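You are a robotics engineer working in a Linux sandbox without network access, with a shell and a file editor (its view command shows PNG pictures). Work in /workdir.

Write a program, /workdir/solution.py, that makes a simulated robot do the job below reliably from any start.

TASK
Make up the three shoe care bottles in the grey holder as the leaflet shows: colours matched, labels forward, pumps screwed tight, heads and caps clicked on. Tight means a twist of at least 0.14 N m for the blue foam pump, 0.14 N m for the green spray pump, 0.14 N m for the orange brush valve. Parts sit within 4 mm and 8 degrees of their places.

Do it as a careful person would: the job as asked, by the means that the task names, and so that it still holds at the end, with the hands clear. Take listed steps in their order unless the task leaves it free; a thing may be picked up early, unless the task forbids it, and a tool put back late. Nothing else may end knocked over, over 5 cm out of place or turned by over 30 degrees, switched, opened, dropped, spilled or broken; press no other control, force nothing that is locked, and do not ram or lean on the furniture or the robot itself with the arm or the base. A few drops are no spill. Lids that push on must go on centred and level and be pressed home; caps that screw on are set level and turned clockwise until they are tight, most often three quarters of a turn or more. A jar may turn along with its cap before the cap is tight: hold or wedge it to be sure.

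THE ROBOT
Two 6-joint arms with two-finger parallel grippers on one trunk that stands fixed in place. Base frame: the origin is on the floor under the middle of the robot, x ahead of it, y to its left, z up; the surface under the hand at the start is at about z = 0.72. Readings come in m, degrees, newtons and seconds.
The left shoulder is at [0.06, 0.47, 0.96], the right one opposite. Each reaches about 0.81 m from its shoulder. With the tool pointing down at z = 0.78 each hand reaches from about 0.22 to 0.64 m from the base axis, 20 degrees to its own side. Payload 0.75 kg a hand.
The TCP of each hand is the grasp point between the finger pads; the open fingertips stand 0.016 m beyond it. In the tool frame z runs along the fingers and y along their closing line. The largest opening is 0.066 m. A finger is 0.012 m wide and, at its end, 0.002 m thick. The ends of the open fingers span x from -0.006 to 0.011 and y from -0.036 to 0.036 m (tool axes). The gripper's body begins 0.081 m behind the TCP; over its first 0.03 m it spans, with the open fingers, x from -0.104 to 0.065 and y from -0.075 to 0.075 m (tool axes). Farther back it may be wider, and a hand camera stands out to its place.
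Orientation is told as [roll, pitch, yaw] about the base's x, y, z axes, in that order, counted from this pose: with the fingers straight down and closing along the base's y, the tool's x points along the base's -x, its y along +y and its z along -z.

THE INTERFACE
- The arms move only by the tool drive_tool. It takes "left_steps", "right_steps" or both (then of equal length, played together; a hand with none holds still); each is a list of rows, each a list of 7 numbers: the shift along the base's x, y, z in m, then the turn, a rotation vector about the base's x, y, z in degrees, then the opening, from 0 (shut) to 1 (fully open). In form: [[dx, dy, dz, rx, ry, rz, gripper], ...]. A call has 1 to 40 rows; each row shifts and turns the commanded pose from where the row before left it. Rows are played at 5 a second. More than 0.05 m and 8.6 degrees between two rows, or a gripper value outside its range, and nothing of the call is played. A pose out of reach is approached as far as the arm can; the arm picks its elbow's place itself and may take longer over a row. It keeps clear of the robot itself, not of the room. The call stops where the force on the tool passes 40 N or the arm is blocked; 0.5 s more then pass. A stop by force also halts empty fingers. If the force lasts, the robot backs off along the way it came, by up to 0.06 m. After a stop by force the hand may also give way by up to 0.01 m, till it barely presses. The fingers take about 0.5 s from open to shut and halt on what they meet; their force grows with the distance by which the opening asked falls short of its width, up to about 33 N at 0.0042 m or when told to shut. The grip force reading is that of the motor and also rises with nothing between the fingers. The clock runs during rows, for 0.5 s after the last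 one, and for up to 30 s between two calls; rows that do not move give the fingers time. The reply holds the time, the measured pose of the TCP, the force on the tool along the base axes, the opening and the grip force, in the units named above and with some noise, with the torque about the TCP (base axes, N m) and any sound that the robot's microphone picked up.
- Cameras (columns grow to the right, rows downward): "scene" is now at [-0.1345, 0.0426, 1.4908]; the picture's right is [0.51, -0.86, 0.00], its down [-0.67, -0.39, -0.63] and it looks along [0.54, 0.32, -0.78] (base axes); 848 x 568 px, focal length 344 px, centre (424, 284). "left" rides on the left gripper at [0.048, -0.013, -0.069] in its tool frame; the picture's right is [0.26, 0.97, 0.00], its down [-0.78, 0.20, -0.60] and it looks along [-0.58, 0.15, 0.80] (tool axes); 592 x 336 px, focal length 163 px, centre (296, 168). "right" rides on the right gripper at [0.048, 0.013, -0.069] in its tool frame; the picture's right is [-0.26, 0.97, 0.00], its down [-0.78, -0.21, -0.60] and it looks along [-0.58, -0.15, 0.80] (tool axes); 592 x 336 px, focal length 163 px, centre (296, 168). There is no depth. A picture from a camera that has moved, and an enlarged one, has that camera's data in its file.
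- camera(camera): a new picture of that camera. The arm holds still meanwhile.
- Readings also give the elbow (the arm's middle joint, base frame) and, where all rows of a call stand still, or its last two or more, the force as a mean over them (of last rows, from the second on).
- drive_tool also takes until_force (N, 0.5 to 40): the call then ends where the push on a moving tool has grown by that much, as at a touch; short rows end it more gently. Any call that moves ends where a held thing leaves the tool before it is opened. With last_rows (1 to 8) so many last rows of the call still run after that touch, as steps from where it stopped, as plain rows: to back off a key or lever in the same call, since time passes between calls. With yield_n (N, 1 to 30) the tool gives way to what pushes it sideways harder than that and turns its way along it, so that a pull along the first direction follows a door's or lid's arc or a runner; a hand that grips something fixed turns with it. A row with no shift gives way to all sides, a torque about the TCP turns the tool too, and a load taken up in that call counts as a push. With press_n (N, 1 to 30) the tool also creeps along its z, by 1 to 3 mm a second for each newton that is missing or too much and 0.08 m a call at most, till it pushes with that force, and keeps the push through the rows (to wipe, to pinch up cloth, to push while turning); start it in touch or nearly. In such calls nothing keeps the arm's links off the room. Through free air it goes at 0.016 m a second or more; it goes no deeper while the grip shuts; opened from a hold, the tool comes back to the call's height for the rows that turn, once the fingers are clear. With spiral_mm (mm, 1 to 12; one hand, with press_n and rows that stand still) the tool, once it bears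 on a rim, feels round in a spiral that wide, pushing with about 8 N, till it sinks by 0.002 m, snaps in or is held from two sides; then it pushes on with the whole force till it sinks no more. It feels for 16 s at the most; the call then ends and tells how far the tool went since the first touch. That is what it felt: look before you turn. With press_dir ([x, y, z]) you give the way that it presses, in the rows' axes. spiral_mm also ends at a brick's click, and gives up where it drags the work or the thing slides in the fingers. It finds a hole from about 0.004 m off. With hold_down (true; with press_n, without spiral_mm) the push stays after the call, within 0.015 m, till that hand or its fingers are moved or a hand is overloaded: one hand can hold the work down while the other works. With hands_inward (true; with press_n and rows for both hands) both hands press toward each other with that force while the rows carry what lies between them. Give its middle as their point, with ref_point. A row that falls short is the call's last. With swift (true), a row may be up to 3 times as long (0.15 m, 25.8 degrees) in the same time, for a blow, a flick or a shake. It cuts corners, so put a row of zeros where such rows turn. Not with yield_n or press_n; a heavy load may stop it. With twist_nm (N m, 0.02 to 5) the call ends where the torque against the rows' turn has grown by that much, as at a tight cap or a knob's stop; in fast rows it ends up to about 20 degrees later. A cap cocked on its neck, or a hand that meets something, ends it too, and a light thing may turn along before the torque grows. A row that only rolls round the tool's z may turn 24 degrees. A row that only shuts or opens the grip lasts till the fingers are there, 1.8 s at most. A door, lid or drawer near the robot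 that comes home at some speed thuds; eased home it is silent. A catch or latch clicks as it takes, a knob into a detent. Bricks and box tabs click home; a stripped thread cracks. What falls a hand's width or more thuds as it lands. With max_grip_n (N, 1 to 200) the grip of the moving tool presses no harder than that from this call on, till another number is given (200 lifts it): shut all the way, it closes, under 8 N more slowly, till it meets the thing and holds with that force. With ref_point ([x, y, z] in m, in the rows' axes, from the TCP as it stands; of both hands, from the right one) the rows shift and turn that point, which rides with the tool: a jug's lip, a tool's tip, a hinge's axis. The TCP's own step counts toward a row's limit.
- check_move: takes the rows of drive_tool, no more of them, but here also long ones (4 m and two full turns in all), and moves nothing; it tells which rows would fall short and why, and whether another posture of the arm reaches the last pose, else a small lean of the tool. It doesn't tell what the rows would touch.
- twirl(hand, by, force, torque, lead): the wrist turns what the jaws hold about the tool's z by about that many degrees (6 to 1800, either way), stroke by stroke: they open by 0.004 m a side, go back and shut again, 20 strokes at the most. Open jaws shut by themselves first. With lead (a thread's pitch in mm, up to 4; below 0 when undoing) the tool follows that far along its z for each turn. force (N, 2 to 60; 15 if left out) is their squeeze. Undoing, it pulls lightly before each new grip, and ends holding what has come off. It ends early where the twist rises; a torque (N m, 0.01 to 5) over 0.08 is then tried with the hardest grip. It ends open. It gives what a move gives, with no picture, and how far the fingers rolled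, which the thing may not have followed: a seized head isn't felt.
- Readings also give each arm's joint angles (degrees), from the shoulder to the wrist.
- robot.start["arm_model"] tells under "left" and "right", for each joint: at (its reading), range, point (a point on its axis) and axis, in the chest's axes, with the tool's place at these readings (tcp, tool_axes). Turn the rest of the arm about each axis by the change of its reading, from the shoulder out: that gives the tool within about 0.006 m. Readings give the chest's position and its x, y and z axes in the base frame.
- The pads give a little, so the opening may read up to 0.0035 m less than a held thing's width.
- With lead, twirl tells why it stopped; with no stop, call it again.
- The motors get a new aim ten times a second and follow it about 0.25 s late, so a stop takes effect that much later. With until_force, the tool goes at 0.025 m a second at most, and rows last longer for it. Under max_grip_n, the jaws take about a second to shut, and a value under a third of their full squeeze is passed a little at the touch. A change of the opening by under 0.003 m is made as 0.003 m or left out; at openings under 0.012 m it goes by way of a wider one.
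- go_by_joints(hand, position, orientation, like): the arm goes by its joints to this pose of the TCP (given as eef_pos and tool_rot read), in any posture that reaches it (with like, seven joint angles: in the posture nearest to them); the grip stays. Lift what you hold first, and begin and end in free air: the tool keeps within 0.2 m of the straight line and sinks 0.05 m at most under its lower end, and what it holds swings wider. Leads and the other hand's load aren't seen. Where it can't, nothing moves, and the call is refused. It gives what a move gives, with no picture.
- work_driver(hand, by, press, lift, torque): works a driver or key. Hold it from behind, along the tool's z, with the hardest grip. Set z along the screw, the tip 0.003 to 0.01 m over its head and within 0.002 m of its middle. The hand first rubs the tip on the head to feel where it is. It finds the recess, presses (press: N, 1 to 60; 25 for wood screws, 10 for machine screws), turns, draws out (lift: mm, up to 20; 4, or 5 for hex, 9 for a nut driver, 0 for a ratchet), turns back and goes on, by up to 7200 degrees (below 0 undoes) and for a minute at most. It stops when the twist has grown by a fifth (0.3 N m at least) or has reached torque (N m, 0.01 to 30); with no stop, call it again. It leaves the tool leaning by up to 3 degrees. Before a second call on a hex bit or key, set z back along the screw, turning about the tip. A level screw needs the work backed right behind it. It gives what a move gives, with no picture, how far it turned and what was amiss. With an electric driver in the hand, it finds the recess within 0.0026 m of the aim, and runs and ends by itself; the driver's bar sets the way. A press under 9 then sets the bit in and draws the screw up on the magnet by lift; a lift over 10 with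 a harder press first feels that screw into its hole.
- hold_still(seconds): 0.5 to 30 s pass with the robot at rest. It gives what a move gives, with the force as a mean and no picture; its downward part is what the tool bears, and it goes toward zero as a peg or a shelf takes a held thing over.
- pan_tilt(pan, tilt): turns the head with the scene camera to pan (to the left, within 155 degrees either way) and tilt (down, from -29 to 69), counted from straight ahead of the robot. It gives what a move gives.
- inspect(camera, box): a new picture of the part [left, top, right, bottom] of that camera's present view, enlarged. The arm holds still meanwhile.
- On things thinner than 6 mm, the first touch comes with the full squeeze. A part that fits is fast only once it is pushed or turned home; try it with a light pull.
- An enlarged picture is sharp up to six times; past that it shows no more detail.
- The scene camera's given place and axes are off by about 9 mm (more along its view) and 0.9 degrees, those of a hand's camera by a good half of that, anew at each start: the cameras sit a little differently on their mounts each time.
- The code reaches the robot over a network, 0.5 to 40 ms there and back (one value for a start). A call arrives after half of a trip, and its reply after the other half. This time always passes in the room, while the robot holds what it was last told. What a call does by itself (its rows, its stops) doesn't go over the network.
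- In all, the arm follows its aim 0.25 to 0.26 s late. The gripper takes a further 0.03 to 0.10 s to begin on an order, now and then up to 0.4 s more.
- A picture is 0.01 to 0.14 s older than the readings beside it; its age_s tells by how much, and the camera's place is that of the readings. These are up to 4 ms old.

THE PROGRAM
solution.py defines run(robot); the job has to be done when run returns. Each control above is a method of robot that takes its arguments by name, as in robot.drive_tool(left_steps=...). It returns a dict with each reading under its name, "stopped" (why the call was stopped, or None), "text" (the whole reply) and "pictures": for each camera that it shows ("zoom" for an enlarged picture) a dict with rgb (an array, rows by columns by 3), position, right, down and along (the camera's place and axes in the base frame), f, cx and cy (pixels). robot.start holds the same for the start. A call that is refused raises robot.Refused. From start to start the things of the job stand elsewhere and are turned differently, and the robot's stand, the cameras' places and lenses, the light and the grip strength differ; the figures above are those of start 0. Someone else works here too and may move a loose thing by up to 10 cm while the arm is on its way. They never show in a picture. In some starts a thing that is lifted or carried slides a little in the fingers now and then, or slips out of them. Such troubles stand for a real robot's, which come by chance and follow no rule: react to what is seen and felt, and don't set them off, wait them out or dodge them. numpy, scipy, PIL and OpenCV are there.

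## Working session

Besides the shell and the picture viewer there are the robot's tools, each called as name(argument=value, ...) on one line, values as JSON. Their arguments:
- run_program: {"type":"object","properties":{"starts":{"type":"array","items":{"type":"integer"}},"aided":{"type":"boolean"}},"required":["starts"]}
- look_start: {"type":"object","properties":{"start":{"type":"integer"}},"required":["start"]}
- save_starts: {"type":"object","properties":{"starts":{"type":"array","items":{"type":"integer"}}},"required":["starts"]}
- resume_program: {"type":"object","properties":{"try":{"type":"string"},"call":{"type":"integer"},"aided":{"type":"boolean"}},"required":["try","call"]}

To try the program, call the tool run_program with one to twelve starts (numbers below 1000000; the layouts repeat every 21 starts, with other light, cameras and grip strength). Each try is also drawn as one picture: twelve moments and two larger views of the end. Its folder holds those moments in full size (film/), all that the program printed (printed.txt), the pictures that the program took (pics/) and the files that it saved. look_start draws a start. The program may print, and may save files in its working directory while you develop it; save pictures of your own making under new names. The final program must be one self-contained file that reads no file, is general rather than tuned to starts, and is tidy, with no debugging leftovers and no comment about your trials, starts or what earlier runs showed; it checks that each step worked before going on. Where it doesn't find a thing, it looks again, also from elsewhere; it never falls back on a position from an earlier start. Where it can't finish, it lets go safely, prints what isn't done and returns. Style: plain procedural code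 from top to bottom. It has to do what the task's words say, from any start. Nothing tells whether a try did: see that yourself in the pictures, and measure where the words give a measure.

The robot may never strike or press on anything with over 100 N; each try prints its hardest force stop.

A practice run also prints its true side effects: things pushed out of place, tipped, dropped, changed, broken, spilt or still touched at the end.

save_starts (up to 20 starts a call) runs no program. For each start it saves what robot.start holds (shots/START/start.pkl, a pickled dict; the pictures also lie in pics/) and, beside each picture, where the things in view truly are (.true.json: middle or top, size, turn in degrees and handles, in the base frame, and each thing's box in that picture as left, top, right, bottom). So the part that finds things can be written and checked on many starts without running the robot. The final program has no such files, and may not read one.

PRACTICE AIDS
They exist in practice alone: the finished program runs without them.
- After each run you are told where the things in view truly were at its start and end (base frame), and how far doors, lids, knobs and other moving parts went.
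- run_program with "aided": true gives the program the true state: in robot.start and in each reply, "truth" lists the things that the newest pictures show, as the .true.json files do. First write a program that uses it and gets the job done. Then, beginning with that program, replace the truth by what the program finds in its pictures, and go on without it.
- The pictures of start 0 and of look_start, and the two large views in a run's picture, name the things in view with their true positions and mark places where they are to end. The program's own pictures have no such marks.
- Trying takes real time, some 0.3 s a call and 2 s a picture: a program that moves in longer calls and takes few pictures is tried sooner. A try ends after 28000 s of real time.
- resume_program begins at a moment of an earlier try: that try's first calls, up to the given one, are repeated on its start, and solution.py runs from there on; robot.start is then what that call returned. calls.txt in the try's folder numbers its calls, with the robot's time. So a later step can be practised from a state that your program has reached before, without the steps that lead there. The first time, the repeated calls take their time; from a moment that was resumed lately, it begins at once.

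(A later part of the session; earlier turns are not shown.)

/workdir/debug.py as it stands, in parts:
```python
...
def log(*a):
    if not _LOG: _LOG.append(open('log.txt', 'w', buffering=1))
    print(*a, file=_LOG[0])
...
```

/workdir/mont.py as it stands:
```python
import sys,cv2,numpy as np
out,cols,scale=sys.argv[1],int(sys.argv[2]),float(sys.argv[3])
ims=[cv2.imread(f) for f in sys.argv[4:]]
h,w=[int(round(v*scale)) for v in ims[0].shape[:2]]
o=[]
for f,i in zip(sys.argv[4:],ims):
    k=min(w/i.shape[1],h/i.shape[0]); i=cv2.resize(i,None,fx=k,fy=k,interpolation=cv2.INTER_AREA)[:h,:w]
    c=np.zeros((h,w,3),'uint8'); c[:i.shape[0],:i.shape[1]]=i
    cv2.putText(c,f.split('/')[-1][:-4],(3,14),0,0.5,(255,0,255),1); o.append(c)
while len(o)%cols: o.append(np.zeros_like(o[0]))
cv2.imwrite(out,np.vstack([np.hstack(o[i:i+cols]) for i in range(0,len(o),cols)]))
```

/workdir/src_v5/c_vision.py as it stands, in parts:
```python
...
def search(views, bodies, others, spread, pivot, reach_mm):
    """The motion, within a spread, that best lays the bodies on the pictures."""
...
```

```bash
cd /workdir && python3 mont.py v/a.png 2 1 runs/029_start35/fit034.jpg runs/029_start35/fit035.jpg runs/029_start35/fit036.jpg runs/029_start35/fit037.jpg; python3 -c "
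import cv2
for k in (34,35,36,37): print(cv2.imread(f'runs/029_start35/fit0{k}.jpg').shape)"
```

```text
(336, 1184, 3)
(336, 1184, 3)
(336, 1184, 3)
(336, 1184, 3)
```

View /workdir/v/a.png

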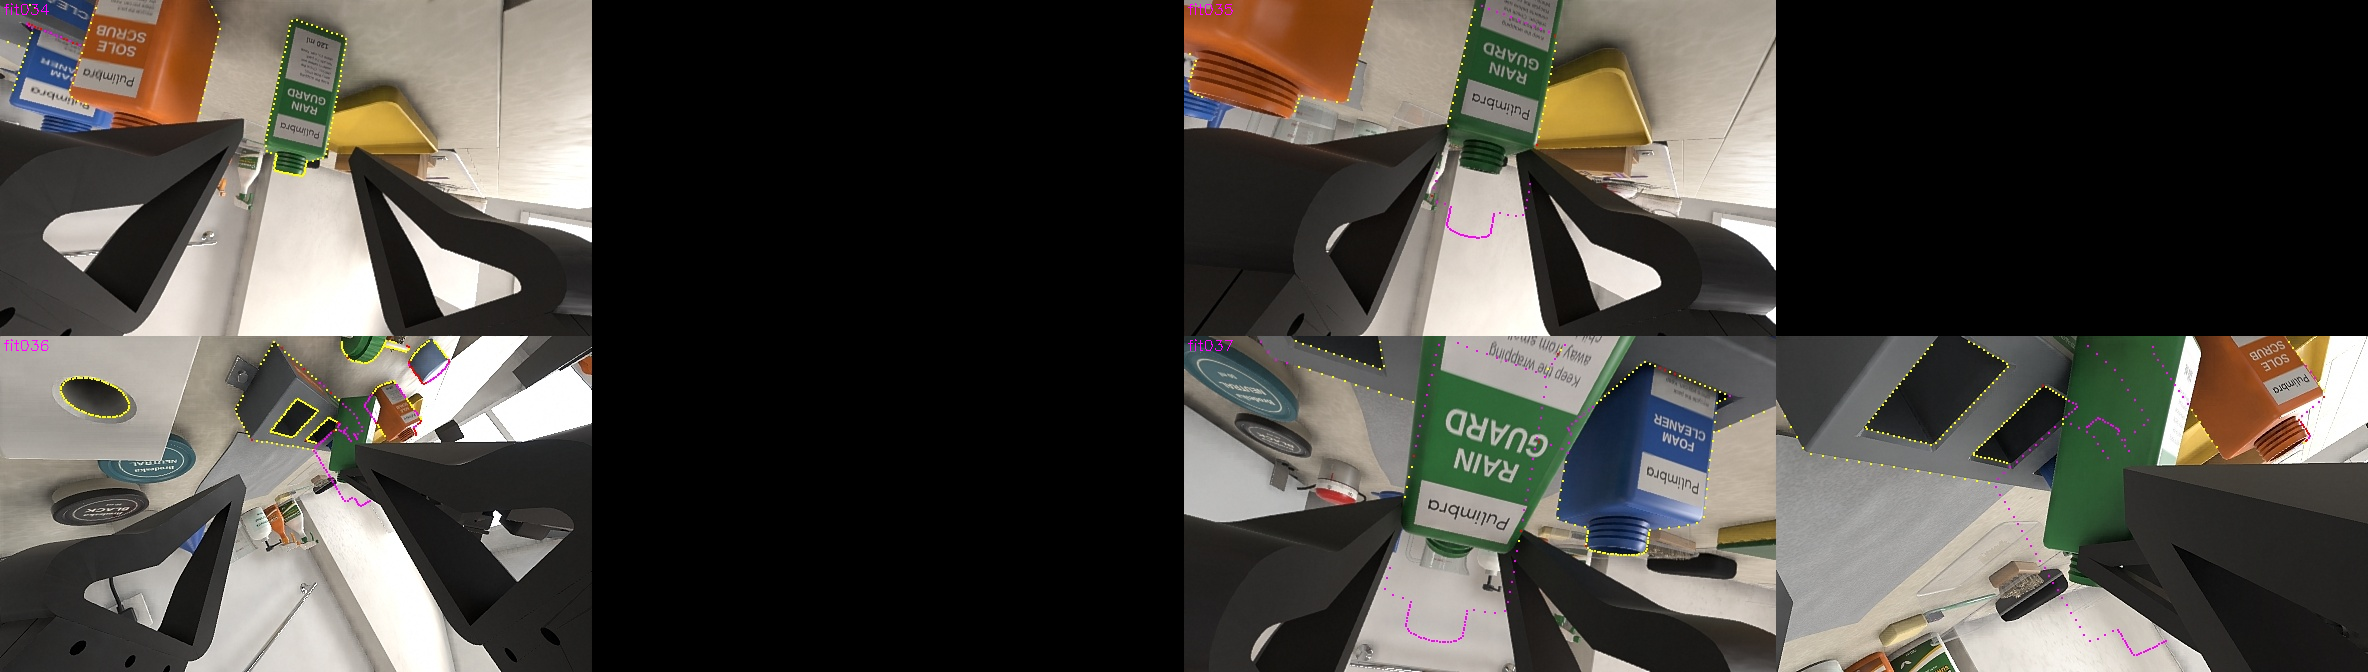

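```bash
cd /workdir && for s in 40 41 42; do echo "== $s"; grep -n "PLAN\|TROUBLE\|in hand\|refit" runs/029_start$s/log.txt | cut -c1-200 | grep -B3 -A1 "TROUBLE" | head -70; done
```

```text
== 40
221:in hand [1.1 -0.3 0.7 0.2 0.3 0.2] 0.8805309734513275 226.0
271:PLAN orange bottle right cost 0.1 final  w 42.0 lean 10 10 t 314.2
291:in hand [0.8 0.3 -0.5 -0.4 -0.2 -0.2] 0.9306930693069307 202.0
389:TROUBLE the orange bottle would not go home 
420:PLAN orange bottle right cost 0.1 final  w 42.0 lean 0 0 t 456.5
--
833:in hand [-0.3 -0.3 0.9 -0.1 0.2 0.3] 0.8324873096446701 197.0
964:PLAN blue head right cost 1.4 final  w 20.6 lean 30 30 t 1159.6
968:  refit orange cap -70 0.00 [0 0 0 0 0 0] -76 0.00 [-8 -7.7 0 -0 -0 0] -86 0.00 [-6.8 -6.7 -0.1 0 0 0]
969:TROUBLE the orange cap is not where it was 
981:PLAN green head left cost 1.3 final  w 20.6 lean 30 30 t 1179.4
1001:in hand [0.7 -0 0.5 0.2 0.5 0.5] 1.0 39.0
1057:PLAN orange head left cost 1.6 final  w 20.6 lean 40 40 t 1250.9
1079:in hand [0.6 0 0.5 -0.3 0.3 -0.4] 0 0
1230:TROUBLE the orange head would not go home 
1251:  refit orange head 25 0.60 [0 0 0 0 0 0] 19 0.60 [0 -0 -0.1 -0 0 0] 9 0.60 [0 -0 -0.1 -0 -0 -0]
== 41
65:PLAN green pump right cost 3.6 relay pinch w 4.4 lean 12 10 t 69.0
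72:  refit green pump -31 0.10 [0 0 0 0 0 0] -6 0.50 [-2.2 3.4 0 0 -0 0.4] 3 1.00 [-28.1 14.6 -0 -0 0 -4.9]
74:TROUBLE there is less room round the green pump than it seemed 
79:  refit green pump -52 0.08 [0 0 0 0 0 0] 9 0.64 [-8.3 3.3 -0.1 0 -0 5.4] 98 0.93 [27.9 -14.5 0 0 -0 5.1]
82:PLAN green pump right cost 4.2 relay pinch w 4.4 lean 35 26 t 108.1
91:  refit green pump -23 0.29 [0 0 0 0 0 0] -12 0.25 [-7 -10.5 -0 -0 0 -14.1] -28 0.27 [-7.1 -23.6 -0 0 0 -18.9]
94:TROUBLE the green pump is not where it was 
106:PLAN green pump right cost 3.6 relay pinch w 4.4 lean 17 13 t 147.2
110:  refit green pump -29 0.09 [0 0 0 0 0 0] -7 0.48 [-2.7 5.4 0 -0 0 -2.1] -6 1.00 [-20.6 25.7 0 -0 0 -7.3]
112:TROUBLE there is less room round the green pump than it seemed 
119:PLAN green pump right cost 4.1 relay pinch w 4.4 lean 22 12 t 178.0
--
225:in hand [1.6 -0.2 -1.8 0.4 0.8 0] 0.9622641509433962 212.0
281:PLAN green bottle right cost 0.6 final  w 42.0 lean 20 20 t 377.0
303:in hand [-0.5 0.5 0.3 -0.9 -0.6 0.2] 0.25 124.0
310:TROUBLE the green bottle did not come free 
314:  refit green bottle -318 0.01 [0 0 0 0 0 0] -316 0.04 [-1.5 -5.8 -2.3 -5.6 1.7 -1.6] -45 0.45 [10.2 -11.5 -5.8 -0.8 -20.1 -1.3]
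320:PLAN orange bottle right cost 2.2 final  w 42.0 lean 30 30 t 414.5
344:in hand [1.4 1 -0.2 -0.1 0.3 0.8] 0.967032967032967 91.0
481:TROUBLE the orange bottle would not go home 
509:PLAN green bottle right cost 1.5 final  w 42.0 lean 40 40 t 576.4
--
726:  refit blue pump 127 0.66 [0 0 0 0 0 0] 134 0.67 [-0 0.1 -0 -0.1 -0 0] 130 0.68 [-0 0.1 -0 -0.2 -0 0] 99 0.67 [0 -0 -0 -0.1 0 0]
846:PLAN orange pump right cost 3.3 final  w 35.2 lean 31 80 t 952.9
850:  refit orange pump -386 0.02 [0 0 0 0 0 0] -364 0.06 [-8.9 7.6 -0 0 -0 3.1] -323 0.07 [8.6 -7.5 0.1 -0 0 -46.6]
851:TROUBLE the orange pump is not where it was 
865:PLAN orange pump right cost 5.3 relay  w 35.2 lean 31 10 t 971.7
--
1525:PLAN green cap right cost 0.3 final  w 34.4 lean 20 20 t 1772.2
1547:in hand [-0.7 0.1 1.6 -0.1 -0.4 -0.1] 0.6521739130434783 46.0
1612:PLAN orange cap right cost 0.2 final  w 34.4 lean 10 10 t 1851.8
1634:TROUBLE the fingers missed the orange cap 
1643:PLAN orange cap right cost 0.3 final  w 34.4 lean 10 10 t 1879.2
1663:in hand [0.6 -1.2 0.9 0.4 -0.5 -0.4] 0.7294117647058823 85.0
1665:TROUBLE the orange cap slipped out of the fingers 
1714:TROUBLE there is no way to take the orange cap 
1760:PLAN orange cap left cost 5.1 relay pinch w 34.4 lean 30 18 t 2055.6
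1764:TROUBLE the orange cap is not where it was 
1826:PLAN orange cap left cost 4.9 relay pinch w 34.4 lean 26 16 t 2180.7
1830:TROUBLE the orange cap is not where it was 
1913:TROUBLE not found: orange cap 
2010:TROUBLE there is no way to take the orange cap 
2070:TROUBLE there is no way to take the orange cap 
== 42
249:in hand [0.3 0.2 0 -0.2 -0 0] 0.9813953488372092 215.0
333:PLAN orange bottle left cost 0.1 final  w 42.0 lean 0 0 t 364.2
353:in hand [0.6 0.2 0.1 -0.1 0.1 0.1] 0.8984771573604061 197.0
355:TROUBLE the orange bottle slipped out of the fingers 
371:PLAN orange bottle left cost 0.1 final  w 42.0 lean 0 0 t 405.0
```

```bash
cd /workdir && cat > t54.py <<'EOF'
import re,glob,numpy as np
for f in sorted(glob.glob('runs/02[5689]_start*/log.txt')):
    cur=None; out=[]
    for n,l in enumerate(open(f),1):
        if l.startswith('PLAN'): cur=' '.join(l.split()[1:3]); held=False
        if l.startswith('in hand'):
            held=True; v=[float(x) for x in re.search(r'\[(.*?)\]',l).group(1).split()]; sh,ex=l.split(']')[1].split()
            if float(sh)<0.6 or np.abs(v[:3]).max()>4: out.append(f'{n} inhand {cur} {v} {float(sh):.2f} {ex}')
        if l.startswith('SEATED') or l.startswith('put down') or l.startswith('TROUBLE'): held=False
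        if 'slipped' in l: out.append(f'{n} SLIP {cur}')
        if l.startswith('  refit') and cur and cur in l and held:
            t=re.findall(r'(-?\d+) (\d\.\d\d) \[(.*?)\]',l); b=max(t,key=lambda x:int(x[0]))
            if np.abs([float(x) for x in b[2].split()]).max()>2: out.append(f'{n} refit {cur} {t[0][1]}->{b[1]} [{b[2]}]')
    if out: print(f[5:-8], *out, sep='\n   ')
EOF
python3 t54.py
```

```text
025_start0
   398 inhand blue pump [0.3, 0.0, 0.0, -0.1, 0.1, -0.1] 0.00 0
025_start2
   95 inhand blue pump [-5.0, -0.9, -3.8, 0.8, -13.5, -0.7] 0.99 479.0
025_start3
   2305 inhand orange bottle [0.8, -0.0, 0.4, 0.0, -0.0, -0.0] 0.00 0
025_start4
   1028 inhand blue pump [0.7, 4.1, -0.1, -2.8, -2.2, -2.2] 0.97 183.0
   1038 refit blue pump 0.10->0.68 [-2.9 9.6 27.2 -16.6 -30.9 9.5]
025_start5
   139 inhand orange cap [1.5, -4.0, -0.2, 7.9, 0.8, -1.7] 0.53 53.0
   151 refit orange cap 0.61->0.67 [0.7 0.1 -1.2 4.5 -1.4 0.1]
025_start6
   81 inhand green pump [-1.6, 0.9, 4.3, 0.2, -0.1, 0.9] 0.81 311.0
025_start7
   710 refit blue pump 0.52->0.61 [0.1 -0.6 -0 -2.4 -0.5 0]
026_start10
   217 inhand blue pump [-0.4, 0.9, 1.0, 0.4, -0.0, 1.1] 0.37 43.0
   1487 inhand blue cap [-1.0, -7.5, 2.7, 10.5, 0.1, 5.8] 0.67 49.0
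   1723 inhand orange cap [0.7, -0.7, 1.1, 0.4, -0.1, 0.0] 0.57 46.0
026_start12
   91 inhand blue pump [-0.1, -0.4, 5.2, 0.2, -9.9, -0.9] 0.95 507.0
026_start13
   439 refit blue pump 0.69->0.72 [-0.6 2.4 -1 0.2 -0.4 -1.4]
   1057 inhand green head [2.7, 3.5, 0.4, -8.5, 0.8, 12.2] 0.60 52.0
   1060 SLIP green head
026_start14
   157 refit green bottle 0.38->0.99 [5 1.9 -8.4 -0.8 0.9 0.3]
026_start17
   572 inhand blue pump [-0.2, -0.2, -0.2, 0.0, -1.9, -1.0] 0.60 284.0
026_start18
   844 refit green pump 0.56->0.57 [0.7 0.5 0.4 -0.1 -2.5 -0]
026_start19
   1283 inhand green cap [-0.4, 0.0, -0.1, 0.1, 0.1, 0.4] 0.00 0
026_start21
   788 refit orange pump 0.54->0.59 [0.8 0.7 0.5 4.3 -5.5 0]
   1458 inhand blue cap [2.2, -0.0, -0.4, 0.0, 0.4, 0.1] 0.00 0
026_start22
   271 SLIP green bottle
   366 inhand orange bottle [7.3, 0.5, 32.6, -0.5, 0.6, 0.9] 0.99 239.0
   1562 inhand orange cap [-0.6, -0.0, 0.1, -0.0, -0.2, -0.0] 0.00 0
028_start23
   86 inhand blue pump [-6.3, -0.9, -6.0, 0.4, -11.4, 0.4] 0.83 288.0
   202 inhand green bottle [-1.1, -0.3, 4.5, -0.1, -0.6, 0.4] 0.95 145.0
   952 refit orange pump 0.62->0.67 [0.1 0.1 4.7 -0 0.1 0]
028_start24
   1236 inhand green cap [-0.4, -0.3, 0.8, 0.3, -0.1, 0.5] 0.59 46.0
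028_start25
   430 inhand blue pump [-1.0, 10.2, 2.8, -7.1, 1.3, 11.4] 0.08 236.0
028_start26
   123 inhand orange cap [1.5, -3.3, 1.7, 7.3, 1.0, -1.8] 0.49 53.0
028_start27
   682 inhand blue pump [-1.5, -0.2, 0.6, -0.1, 0.9, 0.1] 0.54 177.0
   1445 SLIP blue head
028_start29
   1252 inhand orange head [-0.4, -0.0, -0.0, 0.0, 0.2, 0.1] 0.00 0
028_start30
   629 inhand green pump [-1.1, -0.3, 0.1, 0.0, -0.0, -0.2] 0.60 183.0
028_start31
   1593 inhand blue cap [-2.1, -6.9, 0.7, 9.7, -0.2, 6.9] 0.80 46.0
   1831 inhand orange cap [0.1, -0.8, 0.8, 0.4, -0.8, -0.1] 0.59 46.0
028_start32
   1132 inhand green head [-3.4, -6.3, 1.9, 18.2, 0.8, 14.7] 1.00 28.0
029_start35
   236 inhand green bottle [0.1, -0.0, 0.2, 0.0, 0.0, -0.0] 0.00 0
   248 refit green bottle 0.04->0.89 [-58.3 -2.2 -11.6 -2 42.6 -0.4]
029_start39
   460 refit green pump 0.51->0.57 [-1.9 -0.9 -0.5 -0.1 2.9 0]
029_start40
   1079 inhand orange head [0.6, 0.0, 0.5, -0.3, 0.3, -0.4] 0.00 0
   1436 inhand blue cap [-6.1, -7.8, -0.8, 9.2, -12.6, 13.5] 0.79 83.0
   1582 inhand green cap [0.3, -0.0, 0.1, 0.1, 0.2, 0.2] 0.00 0
   1658 inhand orange cap [0.1, 0.9, 1.1, -0.1, 0.2, 0.2] 0.50 48.0
029_start41
   155 inhand green pump [-21.4, -8.8, -6.7, 5.2, -41.2, -7.5] 0.94 342.0
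   164 refit green pump 0.25->0.74 [-2.4 1.4 -5.2 -14 -7.9 -0.2]
   303 inhand green bottle [-0.5, 0.5, 0.3, -0.9, -0.6, 0.2] 0.25 124.0
   1075 inhand green pump [-0.9, 0.0, 0.6, -0.4, -0.1, -0.1] 0.00 0
   1228 inhand blue head [0.5, -4.6, 2.9, 18.1, 0.5, 1.2] 0.82 57.0
   1665 SLIP orange cap
029_start42
   355 SLIP orange bottle
029_start43
   1650 inhand orange cap [-0.0, 0.0, -0.9, -0.1, -0.2, -0.4] 0.00 0
029_start44
   1044 inhand green head [0.5, -4.3, 1.3, 12.1, -0.2, 10.8] 0.78 32.0
   1090 inhand green head [0.6, -0.0, -0.0, 0.3, 0.2, 0.2] 0.00 0
   1267 refit blue cap 0.65->0.81 [1.7 0 -0.1 0.2 -2.4 -0]
```

```bash
cd /workdir && sed -n 296,320p runs/029_start41/log.txt | cut -c1-240; echo; sed -n 1628,1672p runs/029_start41/log.txt | cut -c1-240; echo; sed -n 348,372p runs/029_start42/log.txt | cut -c1-240
```

```text
      err [-0.02 0.02 -0.08 0.28 -0.04 -0.02] way [0 0 0 -1 1 0] [-0.4 0.6 0.2]
    settled True 1 0.8
at grip [-0.5 0.7 -0.1 -0 0.1 0.1]
  #183  396.8 r  4 [307 105.6 788.4] w41.3 g 33.0 F [1.4 2.9 1.8] T [-0.2 0.07 -0.01] {'max_grip_n': 200}  hardest press of base, trunk or arm so far: 50 N
  #184  398.6 r  9 [306.8 105.8 830.9] w23.4 g 33.6 F [-0.2 -1.8 -2.6] T [0.01 0 -0.01]  stopped in row 8 (right hand): the held thing left the tool; the commanded pose is now the measured one hardest press of base, trunk or arm so far: 50 
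      err [-0.01 -0.1 -0.32 0.19 0.46 0.08] way [-1 -1 -1 1 1 -1] [-0.2 0.2 2.5]
FIT 36 r[0 0.3 0.2 0.1 -0.1 0.1]  Ho:273/284 bB:14/14 gB:31/124 oB:35/35 oH:26/26 gC:15/15 V r394/498 gB[0.8 0.4 -0.2 1.2 -0 0.1]
in hand [-0.5 0.5 0.3 -0.9 -0.6 0.2] 0.25 124.0
  #186  401.4 r 10 [315.8 119.4 831] w23.4 g 32.8 F [-0.8 -0.8 18.8] T [-0.09 -0.18 -0.04]   hardest press of base, trunk or arm so far: 50 N
      err [-0.17 -2.68 -1.61 -0.68 -0.45 -0.11] way [-1 1 1 -1 -1 1] [8.6 13.7 41.1]
  #187  402.7 r  4 [315.6 118.8 830.9] w23.4 g 32.4 F [0.2 -0.8 1.3] T [0.04 -0.15 0.06]   hardest press of base, trunk or arm so far: 50 N
  #188  404.3 r  4 [316 120 831.6] w45.4 g 0.0 F [0 2.6 0.2] T [-0.02 0.01 0.01]   hardest press of base, trunk or arm so far: 50 N
  #189  407.1 r 11 [297.9 97.9 885.3] w45.4 g 0.0 F [-0.6 0.1 -0.5] T [0.02 -0.01 0.03]   hardest press of base, trunk or arm so far: 50 N
      err [-0.04 0.22 0.51 -0.18 -0.32 0.1] way [1 -1 1 -1 1 1] [0.3 -1.6 -5.2]
TROUBLE the green bottle did not come free 
  #190  414.5 r 34 [280.6 -509.1 1022.7] w45.4 g 0.1 F [-0.9 1.3 -0.3] T [0 0.01 0.05]   hardest press of base, trunk or arm so far: 50 N
      err [-0.05 0.26 0.98 -0.45 -0.9 -0.3] way [-1 -1 1 1 1 -1] [-0.7 -1.7 -6.1]
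FIT 37 s[-0 -0.1 -0.1 0 -0 0] Ho:813/854 R:316/317 bB:141/141 gB:4/326 oB:342/347 bP:217/293 gP:244/301 oP:213/233 bH:54/64 gH:82/82 oH:46/46 bC:101/101 gC:70/70 oC:131/131 V s119/259 s730/859 s763/862 s189/252 s641/677 s332/397
  refit green bottle -318 0.01 [0 0 0 0 0 0] -316 0.04 [-1.5 -5.8 -2.3 -5.6 1.7 -1.6] -45 0.45 [10.2 -11.5 -5.8 -0.8 -20.1 -1.3]
front label blue bottle 29.0 28.0
  guess green bottle view 0 [308 110 763] [-0 -0 1] own 0.97 all 260/267
  guess green bottle view 0 [307 110 764] [-0 -0 1] own 0.97 all 260/268
label green bottle [[70, 14], [0, 0], [0, 0], [70, 60]]
CHECKPOINT 196 stock
PLAN orange bottle right cost 2.2 final  w 42.0 lean 30 30 t 414.5

    settled True 2 1.0
at grip [0.2 1 0.2 -0 -0 -0.2]
  #1071 1869.0 r  4 [323.5 -178.5 758.7] w29.4 g 32.6 F [1.4 0.4 -0.1] T [-0.03 0.01 0.03] {'max_grip_n': 200}  hardest press of base, trunk or arm so far: 50 N
  #1072 1870.5 r  4 [323.5 -178.6 758.7] w54.7 g 0.0 F [0.5 0.8 -1.3] T [-0.03 0.04 0.01]   hardest press of base, trunk or arm so far: 50 N
  #1073 1873.2 r 11 [319.6 -168.9 822.4] w54.7 g 0.0 F [-1.1 -0.6 0.8] T [0.03 0.02 0.01]   hardest press of base, trunk or arm so far: 50 N
      err [0.01 -0.01 0.02 0.18 0.17 0.04] way [1 -1 -1 1 1 -1] [-0.9 -0.3 -0]
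TROUBLE the fingers missed the orange cap 
  #1074 1879.2 r 27 [282 -506.6 1029.6] w54.7 g 0.0 F [-0.3 -0.6 0.9] T [0 0.05 -0.03]   hardest press of base, trunk or arm so far: 50 N
      err [0.29 0.02 -0.01 -0.01 0.09 0.39] way [-1 -1 1 1 1 -1] [-0.1 1.1 -0]
FIT 201 s[0.1 0 0 -0 0 -0] Ho:645/751 R:316/317 bB:48/52 gB:37/37 oB:39/39 oP:20/22 oH:14/14 bC:65/65 gC:46/46 oC:131/131 V s23/24 s352/415 s207/207 s90/92 s529/575 s160/161
front label blue bottle 29.0 28.0
front label green bottle 39.0 38.0
front label orange bottle 40.0 28.0
ENDS orange cap 2.0 [0 0 1]
CHECKPOINT 1080 stock
PLAN orange cap right cost 0.3 final  w 34.4 lean 10 10 t 1879.2
  #1081 1886.0 r 23 [323.5 -189.8 821.8] w54.7 g 0.0 F [0.4 -0.1 -0.2] T [-0.03 -0.02 0.01]   hardest press of base, trunk or arm so far: 50 N
      err [0.04 0.08 -0.05 -0.43 0.19 0.32] way [1 1 -1 1 -1 -1] [-0.1 -0.8 -0.6]
FIT 202 r[0.6 -0.6 0.1 0.1 0.1 -0.1] s[0 -0 -0 0 -0 0] Ho:179/180 R:215/222 bB:8/16 bP:6/7 bC:22/22 oC:137/137 V r371/387 s196/197
room 17.5 17.5 opening 54.9
  #1084 1888.6 r  8 [323.8 -182 785.8] w54.7 g 0.0 F [0 -0.1 -0.8] T [-0.01 0 0.02]   hardest press of base, trunk or arm so far: 50 N
      err [-0.05 -0.25 0.14 0.27 -0.15 -0.32] way [1 1 -1 1 -1 -1] [0.2 0.2 1.3]
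FIT 203 r[0.1 0.3 0.2 -0.1 0.1 0] s[-0 -0.1 -0 -0 -0 0] Ho:128/132 R:139/139 bB:9/16 bP:8/8 bC:7/10 oC:112/117 V r247/266 s156/156
room 17.5 17.5 opening 54.9
  #1087 1890.5 r  4 [323.8 -181.4 785.1] w54.7 g 0.0 F [0.5 0.8 -0.2] T [-0.04 0.02 -0.01]   hardest press of base, trunk or arm so far: 50 N
      err [-0.01 -0.01 -0.11 0.22 -0 -0.03] way [-1 1 0 0 0 0] [0.4 0.9 0.5]
    settled True 1 1.0
  #1088 1893.0 r  8 [323.5 -178.6 759.1] w54.7 g 0.0 F [0.5 0.7 1] T [0 0.02 0] {'until_force': 22}  hardest press of base, trunk or arm so far: 50 N
      err [-0.17 -0.15 0.1 0.2 0.17 -0.21] way [1 1 -1 1 -1 -1] [0 -1 0.7]
    settled True 0 1.1
at grip [0 -1 0.7 0 0.2 -0.1]
  #1089 1894.5 r  4 [324.8 -177.5 759.2] w31.0 g 33.1 F [1.2 0.4 0.1] T [0 0 0.01] {'max_grip_n': 200}  hardest press of base, trunk or arm so far: 50 N
  #1090 1896.9 r  9 [323.9 -178.7 799.8] w31.0 g 33.0 F [0 -1 -0.7] T [-0.03 0.01 0.04]   hardest press of base, trunk or arm so far: 50 N
      err [0.02 -0.31 0.4 -0.13 -0.18 0.1] way [-1 -1 -1 -1 1 1] [-0.9 -1.2 0.5]
FIT 204 r[0.2 -0.1 -0.1 -0 -0 -0] s[-0 0 0 -0 -0 -0] Ho:142/157 R:163/163 gB:1/1 oC:62/85 V r193/214 s175/192 oC[1 -0.3 -0.1 0.8 -0.5 0]
in hand [0.6 -1.2 0.9 0.4 -0.5 -0.4] 0.7294117647058823 85.0
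  #1093 1902.6 r 28 [436.2 -86.6 931.2] w0.0 g 25.9 F [0.9 0.8 -0.8] T [0.05 0 0.04]  stopped in row 21 (right hand): the held thing left the tool; the commanded pose is now the measured one heard: thud hardest press of base, trunk or arm s
TROUBLE the orange cap slipped out of the fingers 
  #1094 1911.2 r 45 [275.1 -508.4 1030.2] w0.0 g 26.0 F [-1.3 0.7 -0.4] T [0.06 0.01 0.01]   heard: thud hardest press of base, trunk or arm so far: 50 N
  #1095 1912.7 r 45 [281.8 -508.7 1025] w0.0 g 25.9 F [-1.2 -0.6 -0.6] T [-0.03 0 -0.01]   hardest press of base, trunk or arm so far: 50 N
      err [-0.31 0.42 0.63 0.1 -0.33 -0.21] way [-1 1 1 -1 -1 -1] [-1 -0.7 -4.9]
FIT 205 s[0.1 0 0 0 0 -0] Ho:648/751 R:316/317 bB:47/52 gB:37/37 oB:39/39 oP:20/22 oH:14/14 bC:65/65 gC:46/46 V s23/24 s282/345 s146/146 s91/92 s530/575 s160/161
front label blue bottle 29.0 27.0
front label green bottle 39.0 39.0
front label orange bottle 40.0 28.0

at grip [0.3 0.3 0.3 -0.1 -0 -0]
  #228  380.1 l  4 [317.4 404 788.3] w41.4 g 25.2 F [-0.5 -0.5 1.2] T [0.03 0.11 -0.02] {'max_grip_n': 200} 
  #229  382.5 l  9 [317.1 404.5 827.4] w41.4 g 25.1 F [-1 0.9 -2.3] T [-0.04 0.05 0.02]  
      err [-0 0.3 -0.15 0.16 0.25 0.14] way [-1 -1 -1 -1 1 1] [-0.3 0.5 -0.9]
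FIT 43 l[-0.1 -0.3 -0.1 0.1 -0 -0] s[-0 0 0 0 0 0] Ho:153/163 bB:79/79 gB:14/14 oB:177/197 bP:249/400 gH:123/126 gC:46/46 V l408/475 s433/550
in hand [0.6 0.2 0.1 -0.1 0.1 0.1] 0.8984771573604061 197.0
  #232  386.8 l 33 [395.5 323 913.1] w0.0 g 19.9 F [-2.3 1.5 0.1] T [-0.01 0.04 -0.04]  stopped in row 13 (left hand): the held thing left the tool; the commanded pose is now the measured one
TROUBLE the orange bottle slipped out of the fingers 
  #233  394.4 l 35 [278.1 504.6 1029] w0.0 g 19.4 F [-0.5 0.2 0.6] T [-0.02 -0.03 -0.03]  
      err [-0.01 0.12 0.58 0.45 -0.36 -0.15] way [1 1 1 -1 -1 1] [-1.1 1.4 -3.5]
FIT 44 s[0 -0 -0.1 0 -0 0] Ho:694/966 R:324/324 bB:239/242 gB:121/121 bP:185/295 gP:355/371 oP:531/546 bH:97/103 gH:70/70 oH:78/80 bC:124/124 gC:97/97 oC:279/280 V s159/268 s785/897 s782/797 s141/217 s744/838 s583/602 bP[0.1 -1.1 -0 -0 -0 1
front label blue bottle 49.0 37.0
front label green bottle 40.0 31.0
  guess orange bottle view 1 [392 351 764] [0 -0 1] own 1.00 all 285/285
  guess orange bottle view 1 [390 350 767] [0 -0 1] own 1.00 all 286/286
  guess orange bottle view 1 [410 364 741] [0.82 0.57 -0] own 0.69 all 87/141
  guess orange bottle view 1 [411 364 739] [0.82 0.57 -0.07] own 0.84 all 87/108
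label orange bottle [[88, 0], [0, 0], [0, 0], [0, 0]]
  #240  405.0 l 25 [430.7 532.4 894.8] w65.7 g 0.1 F [-0.9 -0.5 -0.9] T [0.02 -0.02 -0.02]  
      err [-0.25 -0.1 -0.01 -0.15 0.16 -0.09] way [1 1 -1 -1 -1 1] [0.3 -2.1 1.1]
FIT 45 l[0.3 0.7 -1 -0.2 -0.1 -0.1]  Ho:130/186 R:61/76 bB:67/82 gB:39/51 oB:218/227 oP:1/1 gH:98/98 oH:12/12 gC:73/80 oC:48/48 V l326/370 l421/491
label orange bottle [[88, 0], [0, 0], [60, 0], [70, 62]]
CHECKPOINT 242 stock
PLAN orange bottle left cost 0.1 final  w 42.0 lean 0 0 t 405.0
  #243  411.2 l 22 [389.1 348.4 855] w59.7 g 0.1 F [0.4 0.2 0.6] T [0.05 0.03 0.02]  
```

```bash
cd /workdir && cat > t55.py <<'EOF'
import re,glob,numpy as np,collections
W=collections.defaultdict(list)
for f in sorted(glob.glob('runs/02[689]_start*/log.txt')):
    L=open(f).read().splitlines(); cur=None
    for n,l in enumerate(L):
        if l.startswith('PLAN'): cur=l.split(); 
        if l.startswith('at grip') and cur:
            m=re.search(r' w([\d.]+) g ([\d.]+)',L[n+1]); i=cur.index('w')
            W[cur[2],cur[i+1]].append((float(m.group(1)),float(m.group(2)),f[5:-8],n+2,cur[1],' '.join(cur[i+2:i+5]),'pinch' in cur))
for k,v in W.items():
    w=np.array([x[0] for x in v]); print(k,len(v),np.percentile(w,[0,5,25,50,75,95,100]).round(1))
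for x in sorted(W['cap','34.4'])[:30]: print(x)
for x in sorted(W['head','20.6'])[:12]: print(x)
EOF
python3 t55.py
```

```text
('bottle', '42.0') 134 [41.3 41.3 41.4 41.4 41.5 41.6 41.7]
('pump', '4.4') 14 [0.  0.  2.7 2.8 3.  3.1 3.1]
('pump', '12.8') 5 [10.8 10.8 10.8 10.9 10.9 11.  11. ]
('pump', '35.2') 132 [33.1 33.4 33.6 33.8 34.  34.2 34.3]
('head', '20.6') 136 [19.1 19.4 19.7 19.8 19.9 20.2 30.1]
('cap', '34.4') 106 [29.4 29.8 30.4 30.7 31.  31.6 32.2]
('pump', '6.0') 6 [4.4 4.4 4.6 4.6 4.7 4.8 4.8]
('pump', '26.0') 7 [25.1 25.1 25.2 25.3 25.3 25.4 25.4]
(29.4, 32.6, '029_start41', 1630, 'orange', 'lean 10 10', False)
(29.6, 32.8, '028_start20', 1670, 'orange', 'lean 10 10', False)
(29.7, 32.2, '028_start29', 1457, 'green', 'lean 50 50', False)
(29.8, 32.0, '026_start22', 1558, 'orange', 'lean 10 10', False)
(29.8, 32.3, '029_start44', 1473, 'orange', 'lean 20 20', False)
(29.8, 32.6, '026_start16', 1289, 'orange', 'lean 20 20', False)
(29.8, 32.8, '028_start31', 1751, 'green', 'lean 50 50', False)
(29.8, 32.9, '029_start40', 1578, 'green', 'lean 20 20', False)
(29.8, 33.1, '026_start21', 1618, 'orange', 'lean 10 10', False)
(29.8, 33.4, '029_start44', 1384, 'green', 'lean 20 20', False)
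(29.8, 33.5, '026_start12', 1330, 'blue', 'lean 20 20', False)
(29.9, 29.5, '029_start37', 1422, 'orange', 'lean 20 20', False)
(29.9, 31.1, '028_start26', 658, 'green', 'lean 20 20', False)
(29.9, 31.8, '028_start20', 1507, 'blue', 'lean 20 20', False)
(30.0, 27.1, '026_start19', 1197, 'blue', 'lean 30 30', False)
(30.0, 27.5, '026_start19', 1368, 'orange', 'lean 10 10', False)
(30.0, 31.2, '028_start24', 1232, 'green', 'lean 30 30', False)
(30.0, 32.7, '028_start29', 1533, 'orange', 'lean 20 20', False)
(30.1, 32.4, '026_start21', 1539, 'green', 'lean 0 0', False)
(30.2, 29.8, '029_start37', 1258, 'blue', 'lean 10 10', False)
(30.2, 31.1, '028_start26', 1342, 'orange', 'lean 40 40', False)
(30.2, 31.5, '026_start18', 1756, 'green', 'lean 50 50', False)
(30.2, 32.0, '028_start20', 1579, 'green', 'lean 20 20', False)
(30.2, 32.7, '028_start31', 1641, 'blue', 'lean 30 30', False)
(30.3, 33.0, '029_start39', 1377, 'green', 'lean 50 50', False)
(30.4, 23.0, '026_start14', 1402, 'blue', 'lean 30 30', False)
(30.4, 24.2, '029_start42', 1389, 'green', 'lean 0 0', False)
(30.4, 24.5, '028_start33', 1461, 'blue', 'lean 20 20', False)
(30.4, 27.3, '026_start19', 1142, 'blue', 'lean 32 31', True)
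(30.4, 30.0, '029_start37', 1331, 'green', 'lean 40 40', False)
(19.1, 33.0, '028_start27', 1387, 'blue', 'lean 24 24', True)
(19.2, 33.2, '028_start32', 1128, 'green', 'lean 44 39', True)
(19.3, 32.6, '028_start31', 1309, 'green', 'lean 30 30', False)
(19.4, 24.9, '029_start42', 1022, 'blue', 'lean 22 22', True)
(19.4, 31.9, '029_start36', 1178, 'orange', 'lean 20 20', False)
(19.4, 32.7, '028_start20', 1437, 'blue', 'lean 30 30', False)
(19.4, 32.8, '026_start13', 2022, 'green', 'lean 30 30', False)
(19.4, 33.0, '028_start26', 974, 'green', 'lean 20 20', False)
(19.4, 33.1, '026_start12', 1040, 'blue', 'lean 10 10', False)
(19.4, 33.2, '026_start13', 1876, 'green', 'lean 30 30', False)
(19.4, 33.2, '026_start13', 2211, 'green', 'lean 30 30', False)
(19.4, 33.4, '026_start13', 2394, 'green', 'lean 40 40', False)
```

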